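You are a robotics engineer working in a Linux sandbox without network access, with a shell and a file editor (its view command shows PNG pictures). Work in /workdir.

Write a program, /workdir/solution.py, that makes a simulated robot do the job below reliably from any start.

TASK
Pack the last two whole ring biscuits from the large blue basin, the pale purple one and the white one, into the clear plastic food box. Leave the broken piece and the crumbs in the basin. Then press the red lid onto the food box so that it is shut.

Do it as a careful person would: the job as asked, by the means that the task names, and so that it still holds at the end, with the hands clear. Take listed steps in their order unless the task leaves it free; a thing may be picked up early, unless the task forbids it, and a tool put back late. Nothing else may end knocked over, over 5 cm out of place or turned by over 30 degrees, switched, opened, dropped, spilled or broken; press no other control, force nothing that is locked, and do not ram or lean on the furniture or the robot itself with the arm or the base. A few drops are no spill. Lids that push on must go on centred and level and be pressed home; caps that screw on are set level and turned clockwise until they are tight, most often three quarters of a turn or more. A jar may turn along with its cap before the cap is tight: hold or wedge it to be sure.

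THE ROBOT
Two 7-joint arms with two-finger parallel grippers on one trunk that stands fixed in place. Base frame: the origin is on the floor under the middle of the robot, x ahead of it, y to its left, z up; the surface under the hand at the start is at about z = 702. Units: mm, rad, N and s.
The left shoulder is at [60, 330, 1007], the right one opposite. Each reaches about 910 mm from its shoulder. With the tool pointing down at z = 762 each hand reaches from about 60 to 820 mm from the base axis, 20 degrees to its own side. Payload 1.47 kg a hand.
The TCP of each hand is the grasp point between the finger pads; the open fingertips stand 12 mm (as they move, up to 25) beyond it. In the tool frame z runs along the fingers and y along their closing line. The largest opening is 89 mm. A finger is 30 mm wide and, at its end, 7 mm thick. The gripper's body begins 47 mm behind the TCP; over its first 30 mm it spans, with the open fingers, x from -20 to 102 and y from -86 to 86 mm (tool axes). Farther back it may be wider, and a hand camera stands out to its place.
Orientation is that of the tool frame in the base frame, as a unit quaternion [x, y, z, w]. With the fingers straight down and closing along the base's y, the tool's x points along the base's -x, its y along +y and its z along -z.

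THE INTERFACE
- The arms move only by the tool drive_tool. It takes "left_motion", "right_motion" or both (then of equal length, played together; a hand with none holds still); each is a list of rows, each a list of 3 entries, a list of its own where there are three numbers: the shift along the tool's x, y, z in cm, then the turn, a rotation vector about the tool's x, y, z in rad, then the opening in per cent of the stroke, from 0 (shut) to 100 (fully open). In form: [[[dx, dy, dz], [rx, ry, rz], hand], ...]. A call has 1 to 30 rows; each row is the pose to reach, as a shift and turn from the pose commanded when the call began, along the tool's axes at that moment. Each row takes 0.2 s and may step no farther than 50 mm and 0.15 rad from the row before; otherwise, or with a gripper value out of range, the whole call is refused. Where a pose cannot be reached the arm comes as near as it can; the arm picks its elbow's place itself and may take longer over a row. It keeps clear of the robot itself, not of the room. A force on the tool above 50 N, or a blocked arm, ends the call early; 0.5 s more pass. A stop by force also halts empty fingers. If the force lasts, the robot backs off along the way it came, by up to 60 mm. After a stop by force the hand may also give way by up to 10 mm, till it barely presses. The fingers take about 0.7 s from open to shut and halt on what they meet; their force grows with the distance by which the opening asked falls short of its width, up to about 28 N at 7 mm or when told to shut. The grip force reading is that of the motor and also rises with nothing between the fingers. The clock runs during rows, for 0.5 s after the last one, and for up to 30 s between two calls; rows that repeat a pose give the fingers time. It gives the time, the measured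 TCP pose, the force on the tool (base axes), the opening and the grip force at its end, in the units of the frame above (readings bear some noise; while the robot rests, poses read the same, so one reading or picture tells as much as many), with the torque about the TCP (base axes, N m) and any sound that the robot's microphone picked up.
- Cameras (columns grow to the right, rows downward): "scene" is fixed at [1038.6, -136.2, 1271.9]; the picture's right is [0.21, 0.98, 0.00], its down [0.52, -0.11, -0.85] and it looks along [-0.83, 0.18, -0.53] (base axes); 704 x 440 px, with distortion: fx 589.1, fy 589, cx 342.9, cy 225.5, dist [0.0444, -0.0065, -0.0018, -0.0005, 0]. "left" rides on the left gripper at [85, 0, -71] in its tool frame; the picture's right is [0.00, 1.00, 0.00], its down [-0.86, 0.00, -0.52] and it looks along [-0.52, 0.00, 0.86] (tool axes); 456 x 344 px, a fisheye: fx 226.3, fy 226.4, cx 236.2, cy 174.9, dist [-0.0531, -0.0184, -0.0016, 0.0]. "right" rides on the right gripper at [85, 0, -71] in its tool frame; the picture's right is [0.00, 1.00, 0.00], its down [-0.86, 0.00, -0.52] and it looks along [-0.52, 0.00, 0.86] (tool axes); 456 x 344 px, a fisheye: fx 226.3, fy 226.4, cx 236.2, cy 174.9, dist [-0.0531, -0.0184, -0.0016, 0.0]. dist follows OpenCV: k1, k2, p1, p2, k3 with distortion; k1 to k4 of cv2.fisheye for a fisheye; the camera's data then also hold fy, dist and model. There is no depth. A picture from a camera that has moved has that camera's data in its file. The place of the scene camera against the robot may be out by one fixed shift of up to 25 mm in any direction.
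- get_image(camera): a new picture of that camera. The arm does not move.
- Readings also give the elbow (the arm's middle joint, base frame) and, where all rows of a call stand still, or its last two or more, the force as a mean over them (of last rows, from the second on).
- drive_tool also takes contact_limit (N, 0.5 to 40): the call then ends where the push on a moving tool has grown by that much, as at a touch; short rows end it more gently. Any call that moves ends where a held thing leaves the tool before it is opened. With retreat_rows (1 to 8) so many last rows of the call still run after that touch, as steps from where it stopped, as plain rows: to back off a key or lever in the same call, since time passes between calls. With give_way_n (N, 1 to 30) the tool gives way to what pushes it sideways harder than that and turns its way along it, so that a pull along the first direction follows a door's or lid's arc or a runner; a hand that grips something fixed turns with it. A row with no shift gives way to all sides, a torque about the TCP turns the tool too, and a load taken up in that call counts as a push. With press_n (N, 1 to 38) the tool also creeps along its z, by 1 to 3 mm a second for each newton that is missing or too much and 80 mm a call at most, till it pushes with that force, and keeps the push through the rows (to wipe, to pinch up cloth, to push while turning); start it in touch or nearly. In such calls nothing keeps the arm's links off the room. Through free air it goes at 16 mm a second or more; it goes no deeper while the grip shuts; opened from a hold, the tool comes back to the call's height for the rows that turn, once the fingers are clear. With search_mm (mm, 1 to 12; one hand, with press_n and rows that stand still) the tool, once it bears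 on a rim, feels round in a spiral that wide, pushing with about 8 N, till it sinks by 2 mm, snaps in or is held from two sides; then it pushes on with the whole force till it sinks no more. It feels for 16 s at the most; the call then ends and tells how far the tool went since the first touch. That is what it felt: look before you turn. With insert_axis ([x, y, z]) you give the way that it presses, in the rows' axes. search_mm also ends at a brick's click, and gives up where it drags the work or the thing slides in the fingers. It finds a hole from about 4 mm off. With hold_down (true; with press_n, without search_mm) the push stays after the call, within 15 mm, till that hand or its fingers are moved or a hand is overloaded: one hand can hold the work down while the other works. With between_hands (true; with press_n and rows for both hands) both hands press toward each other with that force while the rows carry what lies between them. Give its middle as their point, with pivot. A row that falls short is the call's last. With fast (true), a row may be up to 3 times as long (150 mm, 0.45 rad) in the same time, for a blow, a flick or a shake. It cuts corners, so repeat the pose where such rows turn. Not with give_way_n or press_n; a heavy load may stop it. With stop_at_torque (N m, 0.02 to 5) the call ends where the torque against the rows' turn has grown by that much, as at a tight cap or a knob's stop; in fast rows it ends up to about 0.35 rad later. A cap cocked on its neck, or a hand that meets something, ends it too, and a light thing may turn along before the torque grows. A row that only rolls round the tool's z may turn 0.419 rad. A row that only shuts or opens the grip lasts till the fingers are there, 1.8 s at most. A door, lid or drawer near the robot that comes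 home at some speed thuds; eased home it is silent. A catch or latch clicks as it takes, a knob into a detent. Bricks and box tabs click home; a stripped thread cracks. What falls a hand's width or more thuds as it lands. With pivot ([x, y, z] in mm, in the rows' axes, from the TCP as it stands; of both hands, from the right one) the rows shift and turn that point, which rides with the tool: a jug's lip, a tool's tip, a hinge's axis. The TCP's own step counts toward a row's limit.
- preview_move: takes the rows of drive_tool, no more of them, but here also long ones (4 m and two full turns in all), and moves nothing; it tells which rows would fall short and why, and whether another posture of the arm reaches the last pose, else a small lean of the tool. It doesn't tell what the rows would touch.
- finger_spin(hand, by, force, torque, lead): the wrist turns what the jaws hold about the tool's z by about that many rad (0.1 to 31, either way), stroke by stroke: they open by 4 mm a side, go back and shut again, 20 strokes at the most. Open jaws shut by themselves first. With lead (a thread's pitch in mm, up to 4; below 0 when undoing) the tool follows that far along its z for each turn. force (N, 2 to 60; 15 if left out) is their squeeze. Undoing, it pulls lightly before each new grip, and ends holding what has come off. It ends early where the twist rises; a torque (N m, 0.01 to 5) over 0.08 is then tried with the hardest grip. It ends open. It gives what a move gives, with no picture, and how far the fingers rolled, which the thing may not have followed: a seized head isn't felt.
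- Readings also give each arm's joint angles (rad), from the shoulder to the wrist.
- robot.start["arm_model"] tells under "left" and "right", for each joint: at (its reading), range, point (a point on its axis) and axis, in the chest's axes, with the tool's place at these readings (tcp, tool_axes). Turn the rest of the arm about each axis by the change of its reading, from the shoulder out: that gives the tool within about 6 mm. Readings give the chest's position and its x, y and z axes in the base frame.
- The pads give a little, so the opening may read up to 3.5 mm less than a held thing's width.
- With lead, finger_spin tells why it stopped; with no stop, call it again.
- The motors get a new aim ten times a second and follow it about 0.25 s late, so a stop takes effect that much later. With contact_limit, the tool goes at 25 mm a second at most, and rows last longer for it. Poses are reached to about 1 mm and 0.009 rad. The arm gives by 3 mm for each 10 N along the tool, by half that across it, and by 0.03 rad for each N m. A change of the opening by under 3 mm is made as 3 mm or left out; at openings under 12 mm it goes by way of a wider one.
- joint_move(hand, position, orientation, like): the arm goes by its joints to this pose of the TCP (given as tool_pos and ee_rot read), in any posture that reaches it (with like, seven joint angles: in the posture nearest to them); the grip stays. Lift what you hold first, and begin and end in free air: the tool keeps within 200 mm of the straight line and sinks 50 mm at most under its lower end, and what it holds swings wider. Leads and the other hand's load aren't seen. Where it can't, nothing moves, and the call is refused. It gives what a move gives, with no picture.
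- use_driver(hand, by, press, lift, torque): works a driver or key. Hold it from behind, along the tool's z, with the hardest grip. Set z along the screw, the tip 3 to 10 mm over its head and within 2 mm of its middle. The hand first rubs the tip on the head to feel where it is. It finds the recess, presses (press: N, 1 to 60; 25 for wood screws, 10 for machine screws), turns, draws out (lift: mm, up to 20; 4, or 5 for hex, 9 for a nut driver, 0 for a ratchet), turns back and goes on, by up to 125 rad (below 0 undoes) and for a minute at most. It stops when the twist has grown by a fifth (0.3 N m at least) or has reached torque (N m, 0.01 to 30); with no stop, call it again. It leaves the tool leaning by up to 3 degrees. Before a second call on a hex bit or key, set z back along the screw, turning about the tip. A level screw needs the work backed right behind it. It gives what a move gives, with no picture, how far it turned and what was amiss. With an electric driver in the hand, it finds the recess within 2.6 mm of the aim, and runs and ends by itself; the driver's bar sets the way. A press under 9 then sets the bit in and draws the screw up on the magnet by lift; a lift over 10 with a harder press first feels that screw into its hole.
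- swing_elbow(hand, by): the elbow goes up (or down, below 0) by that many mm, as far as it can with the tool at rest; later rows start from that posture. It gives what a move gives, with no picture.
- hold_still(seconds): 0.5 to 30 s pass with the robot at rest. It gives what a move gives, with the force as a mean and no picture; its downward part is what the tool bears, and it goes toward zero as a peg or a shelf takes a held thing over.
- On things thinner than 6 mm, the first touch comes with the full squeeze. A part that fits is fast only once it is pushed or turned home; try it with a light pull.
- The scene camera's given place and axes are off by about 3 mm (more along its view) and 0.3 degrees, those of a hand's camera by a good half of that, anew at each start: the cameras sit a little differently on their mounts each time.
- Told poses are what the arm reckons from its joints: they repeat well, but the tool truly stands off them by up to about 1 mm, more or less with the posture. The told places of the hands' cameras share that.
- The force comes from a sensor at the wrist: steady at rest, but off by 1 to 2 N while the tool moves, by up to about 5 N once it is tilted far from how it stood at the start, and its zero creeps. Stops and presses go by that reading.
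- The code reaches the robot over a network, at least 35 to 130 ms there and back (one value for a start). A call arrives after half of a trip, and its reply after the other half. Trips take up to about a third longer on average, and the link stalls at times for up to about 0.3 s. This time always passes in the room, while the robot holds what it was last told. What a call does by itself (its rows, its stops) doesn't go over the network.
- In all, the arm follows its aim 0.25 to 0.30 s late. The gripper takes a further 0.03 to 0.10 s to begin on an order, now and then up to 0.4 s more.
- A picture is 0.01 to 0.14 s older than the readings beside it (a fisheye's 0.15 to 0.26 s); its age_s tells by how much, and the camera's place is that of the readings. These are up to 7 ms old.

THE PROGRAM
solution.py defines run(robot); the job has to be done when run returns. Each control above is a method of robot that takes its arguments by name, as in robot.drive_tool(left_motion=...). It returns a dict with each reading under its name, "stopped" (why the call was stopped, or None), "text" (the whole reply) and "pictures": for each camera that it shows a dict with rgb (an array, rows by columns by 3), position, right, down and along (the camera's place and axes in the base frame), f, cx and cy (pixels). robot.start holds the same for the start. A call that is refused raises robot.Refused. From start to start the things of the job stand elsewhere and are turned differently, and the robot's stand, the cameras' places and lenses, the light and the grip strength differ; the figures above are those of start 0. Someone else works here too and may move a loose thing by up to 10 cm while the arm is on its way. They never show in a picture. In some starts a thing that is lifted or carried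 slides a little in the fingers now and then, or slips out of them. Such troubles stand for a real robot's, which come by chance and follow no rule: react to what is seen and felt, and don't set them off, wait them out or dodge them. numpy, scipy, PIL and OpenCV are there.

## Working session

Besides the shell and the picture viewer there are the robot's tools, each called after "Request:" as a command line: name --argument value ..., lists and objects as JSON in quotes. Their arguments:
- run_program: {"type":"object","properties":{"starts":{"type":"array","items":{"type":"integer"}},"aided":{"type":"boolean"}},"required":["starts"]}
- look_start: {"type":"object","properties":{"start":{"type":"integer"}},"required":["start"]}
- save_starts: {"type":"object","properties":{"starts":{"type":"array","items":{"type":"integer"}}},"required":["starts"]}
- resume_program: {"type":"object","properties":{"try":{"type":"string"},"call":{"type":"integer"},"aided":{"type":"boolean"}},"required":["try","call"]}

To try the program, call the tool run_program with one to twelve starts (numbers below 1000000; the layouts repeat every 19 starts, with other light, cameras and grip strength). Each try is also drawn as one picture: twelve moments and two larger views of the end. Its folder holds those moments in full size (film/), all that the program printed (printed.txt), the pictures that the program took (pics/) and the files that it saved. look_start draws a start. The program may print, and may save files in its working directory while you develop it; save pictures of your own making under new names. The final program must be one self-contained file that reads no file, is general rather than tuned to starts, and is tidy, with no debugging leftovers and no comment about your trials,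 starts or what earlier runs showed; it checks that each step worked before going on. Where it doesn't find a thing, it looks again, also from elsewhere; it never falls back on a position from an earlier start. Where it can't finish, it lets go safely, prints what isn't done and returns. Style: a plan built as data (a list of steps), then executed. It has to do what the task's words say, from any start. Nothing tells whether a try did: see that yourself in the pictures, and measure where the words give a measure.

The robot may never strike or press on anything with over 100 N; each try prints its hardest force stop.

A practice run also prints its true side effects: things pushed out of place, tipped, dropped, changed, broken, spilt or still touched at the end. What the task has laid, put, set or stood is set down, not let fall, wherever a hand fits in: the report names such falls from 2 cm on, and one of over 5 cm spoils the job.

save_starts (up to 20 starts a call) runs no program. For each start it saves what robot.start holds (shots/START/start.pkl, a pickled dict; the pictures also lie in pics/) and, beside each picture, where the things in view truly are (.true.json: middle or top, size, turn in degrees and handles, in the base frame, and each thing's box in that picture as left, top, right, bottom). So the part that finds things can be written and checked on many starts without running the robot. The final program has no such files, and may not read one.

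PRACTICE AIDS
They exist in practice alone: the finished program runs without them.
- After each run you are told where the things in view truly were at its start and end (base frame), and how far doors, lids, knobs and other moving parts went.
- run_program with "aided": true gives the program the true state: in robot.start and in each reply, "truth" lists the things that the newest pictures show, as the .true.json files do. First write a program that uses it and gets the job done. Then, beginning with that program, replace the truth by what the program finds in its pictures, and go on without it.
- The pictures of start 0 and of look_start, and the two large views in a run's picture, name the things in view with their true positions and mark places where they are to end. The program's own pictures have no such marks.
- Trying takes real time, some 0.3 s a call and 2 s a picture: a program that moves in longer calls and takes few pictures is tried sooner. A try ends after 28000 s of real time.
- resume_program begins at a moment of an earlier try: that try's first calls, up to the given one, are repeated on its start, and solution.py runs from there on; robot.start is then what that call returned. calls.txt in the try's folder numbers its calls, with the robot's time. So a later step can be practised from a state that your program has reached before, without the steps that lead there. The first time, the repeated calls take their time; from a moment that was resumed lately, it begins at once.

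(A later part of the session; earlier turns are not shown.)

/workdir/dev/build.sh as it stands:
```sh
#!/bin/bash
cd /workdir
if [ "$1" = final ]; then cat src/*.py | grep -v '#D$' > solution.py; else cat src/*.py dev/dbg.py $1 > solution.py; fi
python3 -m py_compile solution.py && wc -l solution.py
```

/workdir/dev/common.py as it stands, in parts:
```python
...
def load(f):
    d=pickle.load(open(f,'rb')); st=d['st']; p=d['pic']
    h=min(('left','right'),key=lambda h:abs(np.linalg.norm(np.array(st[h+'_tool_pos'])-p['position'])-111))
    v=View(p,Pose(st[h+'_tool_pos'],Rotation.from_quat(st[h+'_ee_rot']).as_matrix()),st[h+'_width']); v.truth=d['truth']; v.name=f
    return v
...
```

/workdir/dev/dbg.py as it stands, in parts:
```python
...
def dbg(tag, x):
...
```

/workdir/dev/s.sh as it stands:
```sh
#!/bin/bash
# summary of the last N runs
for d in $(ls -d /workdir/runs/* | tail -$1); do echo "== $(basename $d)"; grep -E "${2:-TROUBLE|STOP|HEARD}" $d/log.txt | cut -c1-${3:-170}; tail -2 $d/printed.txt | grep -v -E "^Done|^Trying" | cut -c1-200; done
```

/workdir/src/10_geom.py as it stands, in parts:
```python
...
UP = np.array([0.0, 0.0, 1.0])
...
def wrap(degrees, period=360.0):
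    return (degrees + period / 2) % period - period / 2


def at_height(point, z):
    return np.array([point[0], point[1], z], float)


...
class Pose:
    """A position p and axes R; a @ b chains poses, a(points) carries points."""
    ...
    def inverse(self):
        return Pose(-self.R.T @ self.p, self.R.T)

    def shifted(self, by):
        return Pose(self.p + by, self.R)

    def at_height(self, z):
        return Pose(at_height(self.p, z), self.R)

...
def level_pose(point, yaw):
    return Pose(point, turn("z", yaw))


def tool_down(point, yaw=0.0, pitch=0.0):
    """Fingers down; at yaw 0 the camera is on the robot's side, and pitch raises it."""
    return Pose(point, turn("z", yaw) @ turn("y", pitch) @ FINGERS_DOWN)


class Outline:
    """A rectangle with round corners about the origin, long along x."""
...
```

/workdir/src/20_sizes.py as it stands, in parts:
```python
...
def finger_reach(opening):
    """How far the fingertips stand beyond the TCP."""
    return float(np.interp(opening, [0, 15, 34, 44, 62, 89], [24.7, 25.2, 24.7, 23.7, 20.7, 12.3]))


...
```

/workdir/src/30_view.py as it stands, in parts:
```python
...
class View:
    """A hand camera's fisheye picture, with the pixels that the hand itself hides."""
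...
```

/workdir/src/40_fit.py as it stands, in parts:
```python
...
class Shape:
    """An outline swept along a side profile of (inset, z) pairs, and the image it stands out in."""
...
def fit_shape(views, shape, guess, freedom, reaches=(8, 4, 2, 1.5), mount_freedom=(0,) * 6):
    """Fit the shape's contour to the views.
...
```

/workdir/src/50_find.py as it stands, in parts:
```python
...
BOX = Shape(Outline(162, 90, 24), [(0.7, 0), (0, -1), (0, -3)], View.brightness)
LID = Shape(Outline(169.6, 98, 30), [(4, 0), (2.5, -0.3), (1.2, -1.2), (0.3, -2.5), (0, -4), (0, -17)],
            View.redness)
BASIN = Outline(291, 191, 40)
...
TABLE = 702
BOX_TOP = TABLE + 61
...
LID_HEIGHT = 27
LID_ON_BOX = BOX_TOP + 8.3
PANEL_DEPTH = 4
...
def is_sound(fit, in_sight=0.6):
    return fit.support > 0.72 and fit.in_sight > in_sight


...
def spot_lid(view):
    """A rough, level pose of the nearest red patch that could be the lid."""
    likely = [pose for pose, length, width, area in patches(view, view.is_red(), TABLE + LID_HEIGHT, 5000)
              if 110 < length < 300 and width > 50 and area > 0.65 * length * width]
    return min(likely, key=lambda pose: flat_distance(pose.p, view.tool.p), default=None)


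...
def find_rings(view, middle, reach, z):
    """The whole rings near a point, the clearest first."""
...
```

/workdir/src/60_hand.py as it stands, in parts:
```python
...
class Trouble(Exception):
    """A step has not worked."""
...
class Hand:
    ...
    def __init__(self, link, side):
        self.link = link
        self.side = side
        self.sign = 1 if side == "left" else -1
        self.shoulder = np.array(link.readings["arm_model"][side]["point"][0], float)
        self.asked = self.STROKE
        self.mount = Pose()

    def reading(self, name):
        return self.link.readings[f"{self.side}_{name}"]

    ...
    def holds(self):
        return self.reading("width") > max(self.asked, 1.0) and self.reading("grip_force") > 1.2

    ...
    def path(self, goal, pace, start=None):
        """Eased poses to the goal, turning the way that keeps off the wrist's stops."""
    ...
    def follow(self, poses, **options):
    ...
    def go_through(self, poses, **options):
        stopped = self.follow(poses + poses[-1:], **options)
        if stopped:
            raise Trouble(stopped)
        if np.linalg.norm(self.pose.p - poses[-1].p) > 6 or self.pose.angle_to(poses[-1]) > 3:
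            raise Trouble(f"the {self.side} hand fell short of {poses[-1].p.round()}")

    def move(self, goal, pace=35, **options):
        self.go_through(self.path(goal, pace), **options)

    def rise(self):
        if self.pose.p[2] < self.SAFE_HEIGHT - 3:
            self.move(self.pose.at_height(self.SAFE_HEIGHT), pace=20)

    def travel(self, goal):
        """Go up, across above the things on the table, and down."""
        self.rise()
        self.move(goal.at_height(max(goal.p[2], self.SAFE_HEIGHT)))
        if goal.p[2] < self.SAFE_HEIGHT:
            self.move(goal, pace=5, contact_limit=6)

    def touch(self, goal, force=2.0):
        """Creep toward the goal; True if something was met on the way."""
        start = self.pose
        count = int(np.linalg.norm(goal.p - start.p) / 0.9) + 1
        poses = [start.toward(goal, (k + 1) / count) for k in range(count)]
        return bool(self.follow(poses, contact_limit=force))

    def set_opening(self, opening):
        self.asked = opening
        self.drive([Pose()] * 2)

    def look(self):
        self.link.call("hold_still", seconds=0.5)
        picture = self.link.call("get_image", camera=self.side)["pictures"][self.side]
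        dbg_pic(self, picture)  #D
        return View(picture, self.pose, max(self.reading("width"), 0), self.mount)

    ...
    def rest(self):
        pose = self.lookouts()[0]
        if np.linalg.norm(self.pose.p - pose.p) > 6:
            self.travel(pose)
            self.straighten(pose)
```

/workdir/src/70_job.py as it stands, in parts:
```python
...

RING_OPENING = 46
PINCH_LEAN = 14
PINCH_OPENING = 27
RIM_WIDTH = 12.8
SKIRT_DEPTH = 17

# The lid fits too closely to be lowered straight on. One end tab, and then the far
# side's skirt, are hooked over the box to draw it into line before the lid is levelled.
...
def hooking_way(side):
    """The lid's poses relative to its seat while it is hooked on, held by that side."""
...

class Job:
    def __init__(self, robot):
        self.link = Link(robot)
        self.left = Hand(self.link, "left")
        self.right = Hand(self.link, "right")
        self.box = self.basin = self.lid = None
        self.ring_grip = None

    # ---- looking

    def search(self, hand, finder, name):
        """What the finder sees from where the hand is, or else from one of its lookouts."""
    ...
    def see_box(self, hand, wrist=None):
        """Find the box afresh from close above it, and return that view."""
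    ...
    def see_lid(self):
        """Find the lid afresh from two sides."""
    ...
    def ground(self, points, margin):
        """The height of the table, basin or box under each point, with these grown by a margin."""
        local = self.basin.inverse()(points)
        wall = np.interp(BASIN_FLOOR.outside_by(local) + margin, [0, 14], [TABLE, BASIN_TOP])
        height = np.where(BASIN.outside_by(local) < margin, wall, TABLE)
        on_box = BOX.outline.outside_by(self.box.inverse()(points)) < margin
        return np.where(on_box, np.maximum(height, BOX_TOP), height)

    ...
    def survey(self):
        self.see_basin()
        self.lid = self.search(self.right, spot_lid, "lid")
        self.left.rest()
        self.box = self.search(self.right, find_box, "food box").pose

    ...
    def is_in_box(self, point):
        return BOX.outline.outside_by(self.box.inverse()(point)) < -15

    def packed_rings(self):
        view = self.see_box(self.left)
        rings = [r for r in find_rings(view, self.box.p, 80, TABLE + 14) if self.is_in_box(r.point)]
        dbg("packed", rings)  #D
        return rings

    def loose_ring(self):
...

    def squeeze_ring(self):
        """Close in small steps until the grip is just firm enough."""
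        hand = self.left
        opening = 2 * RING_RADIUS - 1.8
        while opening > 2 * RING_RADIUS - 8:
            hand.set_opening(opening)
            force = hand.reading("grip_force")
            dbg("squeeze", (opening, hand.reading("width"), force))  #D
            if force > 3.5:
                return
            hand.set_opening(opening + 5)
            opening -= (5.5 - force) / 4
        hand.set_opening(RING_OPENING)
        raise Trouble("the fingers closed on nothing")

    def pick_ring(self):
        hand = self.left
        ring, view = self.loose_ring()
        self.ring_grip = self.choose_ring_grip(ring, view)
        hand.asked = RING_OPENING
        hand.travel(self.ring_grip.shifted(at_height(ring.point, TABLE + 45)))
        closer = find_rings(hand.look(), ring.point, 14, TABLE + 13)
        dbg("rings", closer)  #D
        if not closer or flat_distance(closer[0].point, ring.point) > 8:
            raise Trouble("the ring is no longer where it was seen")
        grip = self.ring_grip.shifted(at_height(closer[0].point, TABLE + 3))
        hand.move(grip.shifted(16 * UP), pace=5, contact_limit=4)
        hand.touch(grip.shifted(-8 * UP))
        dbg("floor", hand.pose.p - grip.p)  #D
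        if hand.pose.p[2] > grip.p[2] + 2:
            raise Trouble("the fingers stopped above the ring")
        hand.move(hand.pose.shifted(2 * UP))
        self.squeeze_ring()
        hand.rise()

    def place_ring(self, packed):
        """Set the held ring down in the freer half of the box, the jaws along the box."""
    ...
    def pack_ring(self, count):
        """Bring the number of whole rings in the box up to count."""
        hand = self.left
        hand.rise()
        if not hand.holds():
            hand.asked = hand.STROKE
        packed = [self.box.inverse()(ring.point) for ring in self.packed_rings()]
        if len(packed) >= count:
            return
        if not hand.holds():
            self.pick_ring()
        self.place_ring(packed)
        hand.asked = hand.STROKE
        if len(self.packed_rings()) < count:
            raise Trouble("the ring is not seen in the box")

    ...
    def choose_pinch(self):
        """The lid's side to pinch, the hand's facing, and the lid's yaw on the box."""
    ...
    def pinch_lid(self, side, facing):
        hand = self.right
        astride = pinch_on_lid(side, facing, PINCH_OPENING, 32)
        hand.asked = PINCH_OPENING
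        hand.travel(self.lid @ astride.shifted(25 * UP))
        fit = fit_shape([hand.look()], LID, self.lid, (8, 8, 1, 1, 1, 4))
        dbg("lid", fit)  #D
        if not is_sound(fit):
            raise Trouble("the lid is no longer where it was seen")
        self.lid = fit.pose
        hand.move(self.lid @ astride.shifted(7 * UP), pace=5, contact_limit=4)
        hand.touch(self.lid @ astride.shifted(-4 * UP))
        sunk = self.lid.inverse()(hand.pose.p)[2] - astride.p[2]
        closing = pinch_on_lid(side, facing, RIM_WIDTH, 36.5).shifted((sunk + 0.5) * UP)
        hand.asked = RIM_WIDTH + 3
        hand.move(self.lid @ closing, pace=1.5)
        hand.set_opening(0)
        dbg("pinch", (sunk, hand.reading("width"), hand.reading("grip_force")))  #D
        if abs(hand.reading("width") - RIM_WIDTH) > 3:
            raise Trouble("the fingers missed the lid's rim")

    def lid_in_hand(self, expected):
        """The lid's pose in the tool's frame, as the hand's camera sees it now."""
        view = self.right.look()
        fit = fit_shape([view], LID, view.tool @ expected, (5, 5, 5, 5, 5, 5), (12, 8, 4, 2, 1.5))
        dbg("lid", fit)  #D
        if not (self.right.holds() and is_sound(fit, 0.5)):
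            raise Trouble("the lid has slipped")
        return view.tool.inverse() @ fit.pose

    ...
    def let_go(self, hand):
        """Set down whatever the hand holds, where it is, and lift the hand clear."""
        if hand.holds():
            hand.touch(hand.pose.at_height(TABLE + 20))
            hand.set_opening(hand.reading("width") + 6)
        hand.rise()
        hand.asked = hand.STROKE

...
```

```bash
cd /workdir && cp -r src src_021 && python3 - <<'EOF'
import re
def sub(path, old, new, count=1):
    s = open(path).read()
    assert old in s, (path, old)
    open(path, "w").write(s.replace(old, new, count))

sub("src/50_find.py", '''LID = Shape(Outline(169.6, 98, 30), [(4, 0), (2.5, -0.3), (1.2, -1.2), (0.3, -2.5), (0, -4), (0, -17)],
            View.redness)''', '''LID = Shape(Outline(170, 98.2, 30), [(1.5, 0), (0.4, -0.5), (0, -1.5), (0, -17)], View.redness)''')
sub("src/50_find.py", '''TABLE + LID_HEIGHT, 5000)
              if 110 < length < 300 and width > 50 and area > 0.65 * length * width]''',
 '''TABLE + LID_HEIGHT, 3000)
              if 100 < length < 320 and width > 25 and area > 0.65 * length * width]''')

sub("src/60_hand.py", '''        self.mount = Pose()

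''', '''        self.mount = Pose()
        self.cramped = False

''')
sub("src/60_hand.py", '''            raise Trouble(f"the {self.side} hand fell short''', '''            self.cramped = True
            raise Trouble(f"the {self.side} hand fell short''')
sub("src/60_hand.py", '''        self.rise()
        self.move(goal.at_height(max''', '''        if self.cramped:
            self.cramped = False
            self.rest()
        self.rise()
        self.move(goal.at_height(max''')
sub("src/60_hand.py", '''    def look(self):''', '''    def let_go(self):
        """Set down what the hand holds, straight below it, and lift the hand clear."""
        if self.holds():
            self.touch(self.pose.at_height(TABLE + 15))
            self.set_opening(self.reading("width") + 6)
        self.rise()
        self.asked = self.STROKE

    def look(self):''')

J = "src/70_job.py"
sub(J, '''RING_OPENING = 46
''', '''RING_OPENING = 44
# The jaws move by no less than 3 mm, so the finer steps go by way of a wider opening.
RING_SQUEEZE = (40.8, 37.6, 34.4, 31.2, 34.4, 30.5, 33.7, 29.8, 33.0, 29.1)
''')
sub(J, '''class Job:
    def __init__(self, robot):''', '''def is_seated(lid):
    return abs(lid.p[2] - LID_ON_BOX) < 4 and lid.tilt < 4


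def is_on_table(lid):
    return abs(lid.p[2] - TABLE - LID_HEIGHT) < 4 and lid.tilt < 6


class Job:
    def __init__(self, robot):''')
sub(J, '''        self.ring_grip = None

''', '''        self.ring_grip = self.ring_home = None
        self.lid_grip = self.lid_home = None
        self.pressed_in_vain = False

''')
sub(J, '''    def packed_rings(self):
        view = self.see_box(self.left)
        rings = [r for r in find_rings(view, self.box.p, 80, TABLE + 14) if self.is_in_box(r.point)]
        dbg("packed", rings)  #D
        return rings
''', '''    def packed_rings(self, expected):
        """The rings' places in the box's frame; if there are too few, it is seen from other sides too."""
        for wrist in (None, 50, 130, 210):
            view = self.see_box(self.left, wrist)
            rings = [r for r in find_rings(view, self.box.p, 80, TABLE + 14) if self.is_in_box(r.point)]
            dbg("packed", rings)  #D
            if len(rings) >= expected:
                break
        return [self.box.inverse()(ring.point) for ring in rings]
''')
s = open(J).read()
a = s.index("    def squeeze_ring(self):"); b = s.index("    def pick_ring(self):")
s = s[:a] + '''    def squeeze_ring(self):
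        """Close in short steps, so that the jaws meet the ring gently, until the grip is just firm."""
        hand = self.left
        for opening in RING_SQUEEZE:
            hand.set_opening(opening)
            dbg("squeeze", (opening, hand.reading("width"), hand.reading("grip_force")))  #D
            if hand.holds() and hand.reading("grip_force") > 3:
                return
        hand.set_opening(RING_OPENING)
        raise Trouble("the fingers closed on nothing")

''' + s[b:]
s = s.replace('''        self.squeeze_ring()
        hand.rise()
''', '''        self.squeeze_ring()
        self.ring_home = hand.pose.at_height(hand.SAFE_HEIGHT)
        hand.rise()
''')
s = s.replace('''        packed = [self.box.inverse()(ring.point) for ring in self.packed_rings()]
''', '''        packed = self.packed_rings(count - 1)
''').replace("if len(self.packed_rings()) < count:", "if len(self.packed_rings(count)) < count:")
s = s.replace('''        hand.set_opening(0)
        dbg("pinch"''', '''        hand.set_opening(0)
        self.lid_grip = hand.pose.inverse() @ self.lid
        dbg("pinch"''')
s = s.replace('''RIM_WIDTH) > 3:
            raise Trouble("the fingers missed''', '''RIM_WIDTH) > 3:
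            hand.set_opening(PINCH_OPENING)
            raise Trouble("the fingers missed''')
a = s.index("    def lid_in_hand(self, expected):")
s = s[:a] + '''    def see_held_lid(self):
        """Measure afresh how the lid sits in the fingers."""
        view = self.right.look()
        fit = fit_shape([view], LID, view.tool @ self.lid_grip, (5, 5, 5, 5, 5, 5), (12, 8, 4, 2, 1.5))
        dbg("lid", fit)  #D
        if not (self.right.holds() and is_sound(fit, 0.5)):
            raise Trouble("the lid has slipped")
        self.lid, self.lid_grip = fit.pose, view.tool.inverse() @ fit.pose

    def carry_lid(self, goal):
        """Take the held lid to above the goal, only as high as the things on its way require."""
        hand = self.right
        underside = self.lid_grip(np.vstack([LID.base, LID.base / 2]) - LID_HEIGHT * UP)
        way = hand.path(goal @ self.lid_grip.inverse(), 15)
        lifts = [np.max(self.ground(pose(underside), 8) - pose(underside)[:, 2]) + 8 for pose in way]
        heights = np.maximum.accumulate([pose.p[2] + lift for pose, lift in zip(way, lifts)])
        poses = [hand.pose]
        for k, pose in enumerate(way):
            z = max(height - 10 * max(ahead - 2, 0) for ahead, height in enumerate(heights[k:]))
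            if z > poses[-1].p[2] + 12:
                poses += hand.path(poses[-1].at_height(z), 10, poses[-1])
            poses.append(pose.at_height(max(z, poses[-1].p[2])))
        self.lid = None
        hand.go_through(poses[1:])

    def put_lid_back(self):
        if self.right.holds():
            self.carry_lid(self.lid_home)
        self.right.let_go()

    def hook_lid(self, seat, side):
        hand = self.right
        way = [seat @ pose for pose in hooking_way(side)]
        for _ in range(2):
            self.see_held_lid()
            hand.move(way[0] @ self.lid_grip.inverse(), pace=4, contact_limit=4)
        touched = hand.follow([pose @ self.lid_grip.inverse() for pose in way[1:]], contact_limit=2)
        dbg("down", seat.inverse() @ hand.pose @ self.lid_grip)  #D
        self.see_held_lid()
        if not (touched and is_seated(self.lid)):
            raise Trouble("the lid has not gone over the box's rim")

    def lay_lid(self):
        hand = self.right
        self.put_lid_back()
        self.left.rest()
        self.see_lid()
        if self.has_snapped() or is_seated(self.lid) and not self.pressed_in_vain:
            return
        side, facing, yaw = self.choose_pinch()
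        if is_on_table(self.lid):
            self.lid_home = self.lid
            self.see_box(hand, hand.wrist(tool_down(self.box.p, yaw + facing)))
        self.pinch_lid(side, facing)
        self.pressed_in_vain = False
        seat = level_pose(at_height(self.box.p, LID_ON_BOX), yaw + wrap(self.box.yaw - yaw, 180))
        self.carry_lid(seat)
        self.hook_lid(seat, side)
        self.box = level_pose(at_height(self.lid.p, BOX_TOP), self.lid.yaw)
        hand.set_opening(RIM_WIDTH + 8)
        hand.rise()

    def has_snapped(self):
        return any("snap" in sound for sound in self.link.heard)

    def press_lid(self):
        """Press the middle of the lid with the shut fingers until it snaps, and see that it stays down."""
        hand = self.right
        hand.let_go()
        self.see_lid()
        if not is_seated(self.lid):
            raise Trouble("the lid does not lie level on the box")
        hand.asked = 0
        panel = self.lid((0, 0, finger_reach(0) - PANEL_DEPTH))
        on_panel = min((tool_down(panel, self.lid.yaw + half) for half in (0, 180)),
                       key=lambda pose: abs(hand.wrist(pose) - 175))
        hand.travel(on_panel.shifted(6 * UP))
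        for force in PRESS_FORCES:
            hand.touch(on_panel.shifted(-20 * UP), force)
            dbg("pressed", (hand.pose.p - on_panel.p, hand.reading("contact_force")))  #D
            hand.move(on_panel.shifted(6 * UP), pace=3)
            if self.has_snapped():
                break
        else:
            self.pressed_in_vain = True
            raise Trouble("the lid did not snap")
        hand.let_go()
        self.see_lid()
        if not is_seated(self.lid):
            self.link.heard.clear()
            raise Trouble("the lid has not stayed down")

    # ---- ending

    def withdraw(self):
        """Put back anything that is still held, and take both hands away."""
        if self.left.holds():
            self.left.travel(self.ring_home)
        self.left.let_go()
        self.left.rest()
        self.put_lid_back()
        self.right.rest()


'''
s = s.replace('''SKIRT_DEPTH = 17
''', '''SKIRT_DEPTH = 17
PRESS_FORCES = (24, 36)
''')
s = s.replace('''        self.lid = self.search(self.right, spot_lid, "lid")
        self.left.rest()''', '''        self.lid = self.lid_home = self.search(self.right, spot_lid, "lid")
        self.left.rest()''')
open(J, "w").write(s)

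open("src/90_plan.py", "w").write('''# ---------------------------------------------------------------- the plan

# A step is tried up to `tries` times; with `step_back`, the step before it is redone between tries.
Step = namedtuple("Step", "aim action arguments tries step_back", defaults=[False])

PLAN = [
    Step("bring the arms into their working posture", Job.ready_arms, {}, 2),
    Step("find the basin, the lid and the box", Job.survey, {}, 3),
    Step("calibrate the right camera", Job.calibrate, {"side": "right", "wrists": (45, 120, 195)}, 3),
    Step("calibrate the left camera", Job.calibrate, {"side": "left", "wrists": (195, 120, 45)}, 3),
    Step("pack the first ring biscuit", Job.pack_ring, {"count": 1}, 6),
    Step("pack the second ring biscuit", Job.pack_ring, {"count": 2}, 6),
    Step("lay the lid on the box", Job.lay_lid, {}, 8),
    Step("press the lid shut", Job.press_lid, {}, 3, step_back=True),
    Step("take the hands away", Job.withdraw, {}, 3),
]


def carry_out(job, number):
    """True if that step of the plan has worked within its tries."""
    step = PLAN[number]
    for tried in range(step.tries):
        if tried and step.step_back and not carry_out(job, number - 1):
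            break
        try:
            dbg("STEP", (step.aim, job.link.readings["time_s"]))  #D
            step.action(job, **step.arguments)
            return True
        except Trouble as trouble:
            print(f"Trying to {step.aim}: {trouble}")
            dbg("TROUBLE", str(trouble))  #D
    return False


def run(robot):
    job = Job(robot)
    for number, step in enumerate(PLAN):
        if not carry_out(job, number):
            carry_out(job, len(PLAN) - 1)
            print("Not done: " + "; ".join(s.aim for s in PLAN[number:-1] or [step]))
            return
    print("Done: both ring biscuits are in the food box, and its lid has snapped shut.")
''')
EOF
grep -h "box \[" runs/021_*/log.txt | grep -v mount | awk '{print $5}' | tr -d ']' | sort -n | awk '{a[NR]=$1} END {print a[1], a[int(NR*0.1)], a[int(NR/2)], a[int(NR*0.9)], a[NR]}'; grep -h -B1 -A0 "pinch" runs/021_*/log.txt | head -5; for d in runs/021_*; do grep -A3 "STEP lay" $d/log.txt | grep " box \[" | head -1; done; dev/build.sh
```

```text
[450 basin, 762.6 763.3 764.2
111 lid [549.7 -230.0 730.9] yaw -89.9 tilt 1.0 s0.99 v0.86  | T [550 -230 720] -90 t0
115 pinch [-2.4] [12.7] [28.3]
--
108 lid [550.3 -180.2 730.8] yaw -90.0 tilt 0.9 s1.00 v0.86  | T [550 -180 720] -90 t0
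112 pinch [-2.3] [12.8] [27.8]
95 STEP lay the lid on the box [164.3]
92 STEP lay the lid on the box [158.6]
92 STEP lay the lid on the box [152.6]
92 STEP lay the lid on the box [161.9]
94 STEP lay the lid on the box [160.1]
92 STEP lay the lid on the box [160.8]
1129 solution.py
```

```bash
cd /workdir && python3 - <<'EOF'
import json,glob
for s in range(19):
    t=json.load(open(glob.glob(f"shots/{s}/pics/*scene*.true.json")[0]))
    t=t if isinstance(t,list) else t.get("things",t)
    print(s,[(x["name"][:6],x["centre"],x["yaw"]) for x in t if x["name"] in("food box","lid")])
EOF
```

```text
0 [('food b', [458.0, -56.0, 732.0], -17.0), ('lid', [550.0, -230.0, 720.0], -90.0)]
1 [('food b', [450.0, 39.0, 732.0], -176.0), ('lid', [550.0, -180.0, 720.0], -90.0)]
2 [('food b', [539.0, 14.0, 732.0], -156.0), ('lid', [600.0, -180.0, 720.0], -90.0)]
3 [('food b', [507.0, 22.0, 732.0], -4.0), ('lid', [550.0, -130.0, 720.0], -90.0)]
4 [('food b', [537.0, 47.0, 732.0], -20.0), ('lid', [550.0, -130.0, 720.0], -90.0)]
5 [('food b', [548.0, 63.0, 732.0], -145.0), ('lid', [550.0, -130.0, 720.0], -90.0)]
6 [('food b', [432.0, 98.0, 732.0], -6.0), ('lid', [550.0, -130.0, 720.0], -90.0)]
7 [('food b', [484.0, 23.0, 732.0], -8.0), ('lid', [550.0, -180.0, 720.0], -90.0)]
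8 [('food b', [467.0, 53.0, 732.0], -95.0), ('lid', [500.0, -130.0, 720.0], -90.0)]
9 [('food b', [501.0, 99.0, 732.0], 2.0), ('lid', [600.0, -130.0, 720.0], -90.0)]
10 [('food b', [545.0, 25.0, 732.0], -1.0), ('lid', [550.0, -130.0, 720.0], -90.0)]
11 [('food b', [528.0, 8.0, 732.0], 136.0), ('lid', [600.0, -180.0, 720.0], -90.0)]
12 [('food b', [507.0, -25.0, 732.0], 169.0), ('lid', [550.0, -230.0, 720.0], -90.0)]
13 [('food b', [469.0, -12.0, 732.0], 4.0), ('lid', [550.0, -180.0, 720.0], -90.0)]
14 [('food b', [553.0, 26.0, 732.0], 171.0), ('lid', [550.0, -180.0, 720.0], -90.0)]
15 [('food b', [448.0, 59.0, 732.0], -40.0), ('lid', [550.0, -130.0, 720.0], -90.0)]
16 [('food b', [510.0, -47.0, 732.0], 26.0), ('lid', [550.0, -230.0, 720.0], -90.0)]
17 [('food b', [456.0, -43.0, 732.0], 143.0), ('lid', [500.0, -230.0, 720.0], -90.0)]
18 [('food b', [452.0, 63.0, 732.0], 170.0), ('lid', [550.0, -130.0, 720.0], -90.0)]
```

Request:
run_program --starts '[10,13,16,17,18,3]' --aided true

```text
start 10: the program ran to its end; ended at 406 s after 218 calls; force stops 0; side effects: none; picture: runs/029_start10/film.png
truly, at the start (base frame, mm): ring biscuit middle [595.0, 260.0, 712.0], turned -90.0 degrees; food box middle [545.0, 25.0, 732.0], turned -1.0 degrees; ring biscuit middle [535.0, 250.0, 711.0], turned -90.0 degrees; lid middle [550.0, -130.0, 720.0], turned -90.0 degrees; large serving basin middle [550.0, 260.0, 743.0], turned -90.0 degrees; icing crumb middle [495.0, 265.0, 707.0], turned -92.0 degrees; icing crumb middle [486.0, 309.0, 708.0], turned -92.0 degrees; broken biscuit middle [498.0, 292.0, 709.0], turned -92.0 degrees
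truly, at the end (base frame, mm): ring biscuit middle [560.0, 8.0, 713.0], turned -30.0 degrees; food box middle [535.0, 9.0, 732.0], turned 0.0 degrees; ring biscuit middle [512.0, 8.0, 712.0], turned -79.0 degrees; large serving basin middle [550.0, 260.0, 743.0], turned -90.0 degrees; icing crumb middle [486.0, 309.0, 708.0], turned -92.0 degrees; broken biscuit middle [498.0, 292.0, 709.0], turned -92.0 degrees; icing crumb middle [495.0, 265.0, 707.0], turned -92.0 degrees; tongs middle [525.0, -640.0, 717.0], turned 2.0 degrees; lid middle [535.0, 9.0, 761.0], turned 0.0 degrees
Trying to lay the lid on the box: the lid has not gone over the box's rim
Trying to lay the lid on the box: the lid has not gone over the box's rim
Done: both ring biscuits are in the food box, and its lid has snapped shut.

start 13: the program ran to its end; ended at 250 s after 146 calls; force stops 0; side effects: none; picture: runs/029_start13/film.png
truly, at the start (base frame, mm): ring biscuit middle [595.0, 210.0, 712.0], turned -90.0 degrees; food box middle [469.0, -12.0, 732.0], turned 4.0 degrees; ring biscuit middle [535.0, 200.0, 711.0], turned -90.0 degrees; lid middle [550.0, -180.0, 720.0], turned -90.0 degrees; large serving basin middle [550.0, 210.0, 743.0], turned -90.0 degrees; icing crumb middle [486.0, 259.0, 708.0], turned -92.0 degrees; broken biscuit middle [498.0, 242.0, 709.0], turned -92.0 degrees; icing crumb middle [495.0, 215.0, 707.0], turned -92.0 degrees
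truly, at the end (base frame, mm): ring biscuit middle [490.0, -18.0, 713.0], turned -20.0 degrees; food box middle [466.0, -17.0, 732.0], turned 4.0 degrees; ring biscuit middle [444.0, -21.0, 712.0], turned -71.0 degrees; icing crumb middle [486.0, 259.0, 708.0], turned -92.0 degrees; large serving basin middle [550.0, 210.0, 743.0], turned -90.0 degrees; broken biscuit middle [498.0, 242.0, 709.0], turned -92.0 degrees; icing crumb middle [495.0, 215.0, 707.0], turned -92.0 degrees; lid middle [466.0, -17.0, 761.0], turned 4.0 degrees; tongs middle [525.0, -690.0, 717.0], turned 2.0 degrees
Done: both ring biscuits are in the food box, and its lid has snapped shut.

start 16: the program ran to its end; ended at 313 s after 187 calls; force stops 0; side effects: none; picture: runs/029_start16/film.png
truly, at the start (base frame, mm): ring biscuit middle [595.0, 160.0, 712.0], turned -90.0 degrees; food box middle [510.0, -47.0, 732.0], turned 26.0 degrees; ring biscuit middle [535.0, 150.0, 711.0], turned -90.0 degrees; large serving basin middle [550.0, 160.0, 743.0], turned -90.0 degrees; broken biscuit middle [498.0, 192.0, 709.0], turned -92.0 degrees; icing crumb middle [486.0, 209.0, 708.0], turned -92.0 degrees; icing crumb middle [481.0, 199.0, 707.0], turned -92.0 degrees; icing crumb middle [502.0, 210.0, 708.0], turned -93.0 degrees; icing crumb middle [480.0, 188.0, 707.0], turned -92.0 degrees; icing crumb middle [495.0, 165.0, 707.0], turned -92.0 degrees; lid middle [550.0, -230.0, 720.0], turned -90.0 degrees; taped biscuit carton middle [856.0, 161.0, 822.0], turned -88.0 degrees
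truly, at the end (base frame, mm): ring biscuit middle [541.0, -39.0, 713.0], turned -3.0 degrees; food box middle [516.0, -50.0, 732.0], turned 26.0 degrees; ring biscuit middle [496.0, -62.0, 712.0], turned -50.0 degrees; icing crumb middle [486.0, 209.0, 708.0], turned -92.0 degrees; icing crumb middle [502.0, 210.0, 708.0], turned -93.0 degrees; icing crumb middle [481.0, 199.0, 707.0], turned -92.0 degrees; icing crumb middle [480.0, 188.0, 707.0], turned -92.0 degrees; broken biscuit middle [498.0, 192.0, 709.0], turned -92.0 degrees; large serving basin middle [550.0, 160.0, 743.0], turned -90.0 degrees; icing crumb middle [495.0, 165.0, 707.0], turned -92.0 degrees; lid middle [516.0, -50.0, 761.0], turned -154.0 degrees
Trying to lay the lid on the box: stopped in row 8 (right hand): the held thing left the tool; the commanded pose is now the measured one
Trying to lay the lid on the box: stopped in row 6 (right hand): the held thing left the tool; the commanded pose is now the measured one
Done: both ring biscuits are in the food box, and its lid has snapped shut.

start 17: the program ran to its end; ended at 250 s after 147 calls; force stops 0; side effects: none; picture: runs/029_start17/film.png
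truly, at the start (base frame, mm): ring biscuit middle [545.0, 160.0, 712.0], turned -90.0 degrees; food box middle [456.0, -43.0, 732.0], turned 143.0 degrees; ring biscuit middle [485.0, 150.0, 711.0], turned -90.0 degrees; large serving basin middle [500.0, 160.0, 743.0], turned -90.0 degrees; broken biscuit middle [448.0, 192.0, 709.0], turned -92.0 degrees; icing crumb middle [445.0, 165.0, 707.0], turned -92.0 degrees; icing crumb middle [436.0, 209.0, 708.0], turned -92.0 degrees; lid middle [500.0, -230.0, 720.0], turned -90.0 degrees; taped biscuit carton middle [806.0, 161.0, 822.0], turned -88.0 degrees
truly, at the end (base frame, mm): ring biscuit middle [470.0, -61.0, 713.0], turned -66.0 degrees; food box middle [452.0, -45.0, 732.0], turned 143.0 degrees; ring biscuit middle [433.0, -32.0, 712.0], turned -108.0 degrees; icing crumb middle [436.0, 210.0, 708.0], turned -92.0 degrees; large serving basin middle [500.0, 160.0, 743.0], turned -90.0 degrees; broken biscuit middle [448.0, 192.0, 709.0], turned -92.0 degrees; icing crumb middle [445.0, 165.0, 707.0], turned -92.0 degrees; lid middle [452.0, -45.0, 761.0], turned -37.0 degrees; serving spoon middle [501.0, 696.0, 718.0], turned -89.0 degrees
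Done: both ring biscuits are in the food box, and its lid has snapped shut.

start 18: the program ran to its end; ended at 473 s after 254 calls; force stops 0; side effects: none; picture: runs/029_start18/film.png
truly, at the start (base frame, mm): ring biscuit middle [595.0, 260.0, 712.0], turned -90.0 degrees; food box middle [452.0, 63.0, 732.0], turned 170.0 degrees; ring biscuit middle [535.0, 250.0, 711.0], turned -90.0 degrees; lid middle [550.0, -130.0, 720.0], turned -90.0 degrees; large serving basin middle [550.0, 260.0, 743.0], turned -90.0 degrees; icing crumb middle [486.0, 309.0, 708.0], turned -92.0 degrees; broken biscuit middle [498.0, 292.0, 709.0], turned -92.0 degrees; icing crumb middle [495.0, 265.0, 707.0], turned -92.0 degrees; icing crumb middle [502.0, 310.0, 708.0], turned -93.0 degrees
truly, at the end (base frame, mm): ring biscuit middle [461.0, 39.0, 713.0], turned 170.0 degrees; food box middle [437.0, 46.0, 732.0], turned 170.0 degrees; ring biscuit middle [414.0, 49.0, 712.0], turned -89.0 degrees; large serving basin middle [550.0, 260.0, 743.0], turned -90.0 degrees; icing crumb middle [486.0, 309.0, 708.0], turned -92.0 degrees; icing crumb middle [502.0, 310.0, 708.0], turned -93.0 degrees; broken biscuit middle [498.0, 292.0, 709.0], turned -92.0 degrees; icing crumb middle [495.0, 265.0, 707.0], turned -92.0 degrees; tongs middle [525.0, -640.0, 717.0], turned 2.0 degrees; lid middle [437.0, 46.0, 761.0], turned -10.0 degrees
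Trying to lay the lid on the box: the lid has not gone over the box's rim
Trying to lay the lid on the box: the lid has not gone over the box's rim
Trying to lay the lid on the box: the lid has not gone over the box's rim
Done: both ring biscuits are in the food box, and its lid has snapped shut.

start 3: the program ran to its end; ended at 265 s after 148 calls; force stops 0; side effects: none; picture: runs/029_start3/film.png
truly, at the start (base frame, mm): ring biscuit middle [595.0, 260.0, 712.0], turned -90.0 degrees; food box middle [507.0, 22.0, 732.0], turned -4.0 degrees; ring biscuit middle [535.0, 250.0, 711.0], turned -90.0 degrees; large serving basin middle [550.0, 260.0, 743.0], turned -90.0 degrees; icing crumb middle [495.0, 265.0, 707.0], turned -92.0 degrees; broken biscuit middle [498.0, 292.0, 709.0], turned -92.0 degrees; icing crumb middle [486.0, 310.0, 708.0], turned -92.0 degrees; icing crumb middle [502.0, 310.0, 708.0], turned -93.0 degrees; lid middle [550.0, -130.0, 720.0], turned -90.0 degrees; taped biscuit carton middle [856.0, 261.0, 822.0], turned -88.0 degrees
truly, at the end (base frame, mm): ring biscuit middle [527.0, 12.0, 713.0], turned 176.0 degrees; food box middle [503.0, 17.0, 732.0], turned -4.0 degrees; ring biscuit middle [480.0, 17.0, 712.0], turned -78.0 degrees; large serving basin middle [550.0, 260.0, 743.0], turned -90.0 degrees; icing crumb middle [486.0, 310.0, 708.0], turned -92.0 degrees; icing crumb middle [502.0, 310.0, 708.0], turned -93.0 degrees; broken biscuit middle [498.0, 292.0, 709.0], turned -92.0 degrees; icing crumb middle [495.0, 265.0, 707.0], turned -92.0 degrees; tongs middle [526.0, -640.0, 717.0], turned 2.0 degrees; lid middle [503.0, 17.0, 761.0], turned -4.0 degrees
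Done: both ring biscuits are in the food box, and its lid has snapped shut.
```

```bash
cd /workdir && for s in 10 18; do echo == $s; sed -n '/STEP lay/,$p' runs/029_start$s/log.txt | grep -v "MOVED ring" | cut -c1-150; done; dev/s.sh 6 "down|pressed|HEARD"; grep -h squeeze runs/029_start3/log.txt
```

```text
== 10
94 STEP lay the lid on the box [156.2]
102 lid [550.7 -128.6 728.4] yaw -89.8 tilt 1.4 s1.00 v1.00  | T [550 -130 720] -90 t0
105 box [544.9 26.3 762.6] yaw -0.8 tilt 0.0 s0.91 v1.00  | T [545 25 732] -1 t0
109 lid [551.1 -128.3 728.7] yaw -89.8 tilt 1.0 s0.99 v0.86  | T [550 -130 720] -90 t0
113 pinch [-0.1] [12.8] [27.9]
116 MOVED lid [550 -130 720] -90.0 -> [546 25 791] -1.0 t 1
116 lid [545.7 27.8 799.5] yaw -1.0 tilt 0.7 s1.00 v0.71  | T [546 25 791] -1 t1
119 MOVED lid [546 25 791] -1.0 -> [551 29 791] -1.0 t 4
119 lid [551.2 31.3 799.2] yaw -0.9 tilt 3.9 s1.00 v0.72  | T [551 29 791] -1 t4
122 down [-4.4 -3.9 4.5] yaw 0.1 tilt 3.6 
124 MOVED food box [545 25 732] -1.0 -> [540 19 732] -1.0 t 0
124 MOVED lid [551 29 791] -1.0 -> [541 20 767] -1.0 t 3
124 lid [540.6 22.4 775.4] yaw -0.6 tilt 3.0 s1.00 v0.72  | T [541 20 767] -1 t3
124 TROUBLE the lid has not gone over the box's rim
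124 STEP lay the lid on the box [210.6]
132 MOVED lid [541 20 767] -1.0 -> [549 -130 720] -90.0 t 0
138 lid [548.7 -128.1 728.3] yaw -89.9 tilt 0.2 s1.00 v0.91  | T [549 -130 720] -90 t0
141 box [539.7 20.3 762.9] yaw -0.7 tilt 0.0 s0.90 v1.00  | T [540 19 732] -1 t0
145 lid [550.0 -127.9 728.7] yaw -89.8 tilt 0.7 s1.00 v0.85  | T [549 -130 720] -90 t0
149 pinch [0.2] [12.8] [28.0]
152 MOVED lid [549 -130 720] -90.0 -> [541 19 791] -1.0 t 1
152 lid [540.7 21.0 799.9] yaw -1.0 tilt 0.6 s1.00 v0.72  | T [541 19 791] -1 t1
155 MOVED lid [541 19 791] -1.0 -> [545 23 790] -1.0 t 4
155 lid [545.7 25.1 799.1] yaw -0.6 tilt 3.8 s1.00 v0.72  | T [545 23 790] -1 t4
158 down [-3.0 -2.7 5.5] yaw -0.1 tilt 3.3 
160 MOVED food box [540 19 732] -1.0 -> [537 14 732] -1.0 t 0
160 MOVED lid [545 23 790] -1.0 -> [538 14 769] -1.0 t 3
160 lid [537.4 17.2 777.3] yaw -0.7 tilt 3.2 s1.00 v0.72  | T [538 14 769] -1 t3
160 TROUBLE the lid has not gone over the box's rim
160 STEP lay the lid on the box [287.7]
168 MOVED lid [538 14 769] -1.0 -> [547 -129 720] -89.0 t 0
174 lid [547.1 -126.9 728.4] yaw -89.4 tilt 0.3 s1.00 v0.90  | T [547 -129 720] -89 t0
177 box [537.2 15.2 762.8] yaw -0.7 tilt 0.0 s0.90 v1.00  | T [537 14 732] -1 t0
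181 lid [548.1 -126.7 728.6] yaw -89.5 tilt 0.6 s1.00 v0.86  | T [547 -129 720] -89 t0
185 pinch [0.3] [12.8] [27.8]
188 MOVED lid [547 -129 720] -89.0 -> [538 14 791] -1.0 t 1
188 lid [537.7 16.2 800.2] yaw -0.7 tilt 0.7 s1.00 v0.71  | T [538 14 791] -1 t1
191 MOVED lid [538 14 791] -1.0 -> [543 18 790] -1.0 t 4
191 lid [543.6 19.7 798.6] yaw -0.8 tilt 3.9 s1.00 v0.71  | T [543 18 790] -1 t4
194 down [-2.7 -4.4 0.4] yaw 0.2 tilt 0.3 
196 MOVED food box [537 14 732] -1.0 -> [535 9 732] 0.0 t 0
196 MOVED lid [543 18 790] -1.0 -> [535 9 763] 0.0 t 1
196 lid [534.4 10.9 771.7] yaw -0.4 tilt 0.4 s1.00 v0.72  | T [535 9 763] 0 t1
198 STEP press the lid shut [369.1]
204 lid [534.3 9.9 770.8] yaw -0.2 tilt 0.4 s1.00 v0.98  | T [534 8 763] 0 t0
208 HEARD snap
208 pressed [1.7 0.9 -0.6] [-0.9 -0.7 2.0]
216 lid [535.4 11.4 769.6] yaw -0.2 tilt 0.5 s1.00 v0.98  | T [535 9 761] 0 t0
216 STEP take the hands away [399.0]
== 18
94 STEP lay the lid on the box [156.8]
102 lid [550.3 -130.4 729.0] yaw -90.1 tilt 1.7 s1.00 v1.00  | T [550 -130 720] -90 t0
105 box [451.6 62.3 762.9] yaw -10.6 tilt 0.0 s0.92 v1.00  | T [452 63 732] 170 t0
109 lid [550.5 -130.6 728.9] yaw -90.1 tilt 1.2 s1.00 v0.86  | T [550 -130 720] -90 t0
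113 pinch [-0.8] [12.7] [26.6]
116 MOVED lid [550 -130 720] -90.0 -> [451 62 790] -11.0 t 1
116 lid [450.5 61.9 798.8] yaw -11.0 tilt 0.8 s1.00 v0.72  | T [451 62 790] -11 t1
119 MOVED lid [451 62 790] -11.0 -> [458 66 791] -10.0 t 4
119 lid [458.2 66.5 799.4] yaw -10.6 tilt 3.9 s1.00 v0.72  | T [458 66 791] -10 t4
122 down [-3.9 -3.0 6.0] yaw 0.1 tilt 4.2 
124 MOVED food box [452 63 732] 170.0 -> [448 59 732] 170.0 t 0
124 MOVED lid [458 66 791] -10.0 -> [448 60 769] -10.0 t 4
124 lid [448.3 60.1 777.6] yaw -10.5 tilt 3.6 s0.99 v0.72  | T [448 60 769] -10 t4
124 TROUBLE the lid has not gone over the box's rim
124 STEP lay the lid on the box [209.7]
132 MOVED lid [448 60 769] -10.0 -> [551 -132 720] -90.0 t 0
138 lid [550.2 -131.8 728.8] yaw -90.0 tilt 0.2 s1.00 v0.91  | T [551 -132 720] -90 t0
141 box [447.3 56.8 762.8] yaw -10.6 tilt 0.0 s0.94 v1.00  | T [448 57 732] 170 t0
145 lid [550.9 -132.0 728.9] yaw -90.0 tilt 0.7 s1.00 v0.86  | T [551 -132 720] -90 t0
149 pinch [-0.5] [12.7] [26.8]
152 MOVED lid [551 -132 720] -90.0 -> [447 57 791] -11.0 t 1
152 lid [447.3 56.7 799.8] yaw -10.8 tilt 0.6 s0.99 v0.72  | T [447 57 791] -11 t1
155 MOVED lid [447 57 791] -11.0 -> [453 61 791] -10.0 t 4
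155 lid [453.8 61.0 799.7] yaw -10.5 tilt 4.0 s1.00 v0.72  | T [453 61 791] -10 t4
158 down [-2.3 -2.9 5.1] yaw -0.0 tilt 4.4 
160 MOVED food box [448 59 732] 170.0 -> [446 53 732] 170.0 t 0
160 MOVED lid [453 61 791] -10.0 -> [445 54 768] -10.0 t 3
160 lid [445.1 54.3 776.6] yaw -10.5 tilt 3.6 s1.00 v0.72  | T [445 54 768] -10 t3
160 TROUBLE the lid has not gone over the box's rim
160 STEP lay the lid on the box [284.6]
168 MOVED lid [445 54 768] -10.0 -> [550 -133 720] -90.0 t 0
174 lid [549.2 -133.2 728.7] yaw -90.0 tilt 0.2 s1.00 v0.91  | T [550 -133 720] -90 t0
177 box [445.1 52.7 763.0] yaw -10.7 tilt 0.0 s0.95 v1.00  | T [446 53 732] 170 t0
181 lid [549.8 -133.5 728.8] yaw -90.0 tilt 0.6 s1.00 v0.86  | T [550 -133 720] -90 t0
185 pinch [-0.4] [12.4] [27.1]
188 MOVED lid [550 -133 720] -90.0 -> [445 52 791] -11.0 t 1
188 lid [445.1 52.0 799.8] yaw -10.9 tilt 1.4 s1.00 v0.73  | T [445 52 791] -11 t1
191 MOVED lid [445 52 791] -11.0 -> [451 56 790] -10.0 t 4
191 lid [451.5 56.5 798.8] yaw -10.6 tilt 3.8 s1.00 v0.72  | T [451 56 790] -10 t4
194 down [-3.9 -2.9 6.4] yaw -0.1 tilt 4.6 
196 MOVED food box [446 53 732] 170.0 -> [441 49 732] 169.0 t 0
196 MOVED lid [451 56 790] -10.0 -> [441 50 769] -11.0 t 3
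196 lid [440.9 50.4 778.1] yaw -10.8 tilt 3.3 s0.99 v0.72  | T [441 50 769] -11 t3
196 TROUBLE the lid has not gone over the box's rim
196 STEP lay the lid on the box [358.6]
204 MOVED lid [441 50 769] -11.0 -> [548 -132 720] -89.0 t 0
210 lid [548.1 -131.8 728.6] yaw -89.5 tilt 0.2 s1.00 v0.91  | T [548 -132 720] -89 t0
213 box [440.5 48.6 762.9] yaw -11.0 tilt 0.0 s0.97 v1.00  | T [441 49 732] 169 t0
217 lid [548.6 -132.2 728.8] yaw -89.6 tilt 0.6 s1.00 v0.86  | T [548 -132 720] -89 t0
221 pinch [-0.4] [12.7] [27.1]
224 MOVED lid [548 -132 720] -89.0 -> [441 48 792] -11.0 t 1
224 lid [441.0 48.2 800.7] yaw -11.1 tilt 0.6 s1.00 v0.72  | T [441 48 792] -11 t1
227 MOVED lid [441 48 792] -11.0 -> [447 52 790] -11.0 t 4
227 lid [447.3 51.9 799.0] yaw -11.1 tilt 3.8 s1.00 v0.72  | T [447 52 790] -11 t4
230 down [-4.0 -4.0 1.1] yaw 0.2 tilt 0.5 
232 MOVED food box [441 49 732] 169.0 -> [436 45 732] 170.0 t 0
232 MOVED lid [447 52 790] -11.0 -> [436 45 763] -10.0 t 1
232 lid [436.1 45.1 772.2] yaw -10.6 tilt 0.7 s0.98 v0.72  | T [436 45 763] -10 t1
234 STEP press the lid shut [436.3]
240 lid [435.5 45.0 770.7] yaw -10.4 tilt 0.3 s1.00 v0.99  | T [436 45 763] -10 t0
244 HEARD snap
244 pressed [0.7 0.3 -1.2] [-0.6 -0.8 2.6]
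252 lid [436.9 45.7 769.4] yaw -10.1 tilt 0.6 s1.00 v0.97  | T [437 46 761] -10 t0
252 STEP take the hands away [465.4]
== 029_start10
122 down [-4.4 -3.9 4.5] yaw 0.1 tilt 3.6 
158 down [-3.0 -2.7 5.5] yaw -0.1 tilt 3.3 
194 down [-2.7 -4.4 0.4] yaw 0.2 tilt 0.3 
208 HEARD snap
208 pressed [1.7 0.9 -0.6] [-0.9 -0.7 2.0]
== 029_start13
122 down [-3.0 -4.5 0.4] yaw -0.0 tilt 0.3 
136 HEARD snap
136 pressed [0.9 0.9 -1.6] [-0.3 -0.3 2.7]
== 029_start16
164 down [-2.3 4.9 -0.5] yaw 0.1 tilt 0.2 
177 HEARD snap
177 pressed [1.8 0.7 -1.3] [0.7 0.9 2.5]
== 029_start17
122 down [-3.6 -5.4 0.4] yaw 0.1 tilt 0.3 
136 HEARD snap
136 pressed [2.5 1.8 -1.6] [-0.7 -0.8 1.4]
== 029_start18
122 down [-3.9 -3.0 6.0] yaw 0.1 tilt 4.2 
158 down [-2.3 -2.9 5.1] yaw -0.0 tilt 4.4 
194 down [-3.9 -2.9 6.4] yaw -0.1 tilt 4.6 
230 down [-4.0 -4.0 1.1] yaw 0.2 tilt 0.5 
244 HEARD snap
244 pressed [0.7 0.3 -1.2] [-0.6 -0.8 2.6]
== 029_start3
124 down [-3.1 -5.4 1.5] yaw -0.4 tilt 0.1 
138 HEARD snap
138 pressed [0.5 0.3 -1.3] [0.3 0.6 1.7]
47 squeeze [40.8] [41.1] [0.0]
48 squeeze [37.6] [37.2] [0.2]
49 squeeze [34.4] [34.1] [0.0]
50 squeeze [31.2] [34.1] [4.2]
79 squeeze [40.8] [40.3] [0.1]
80 squeeze [37.6] [37.2] [0.2]
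81 squeeze [34.4] [34.3] [0.0]
82 squeeze [31.2] [32.8] [2.6]
83 squeeze [34.4] [32.8] [2.7]
84 squeeze [30.5] [32.8] [6.0]
```

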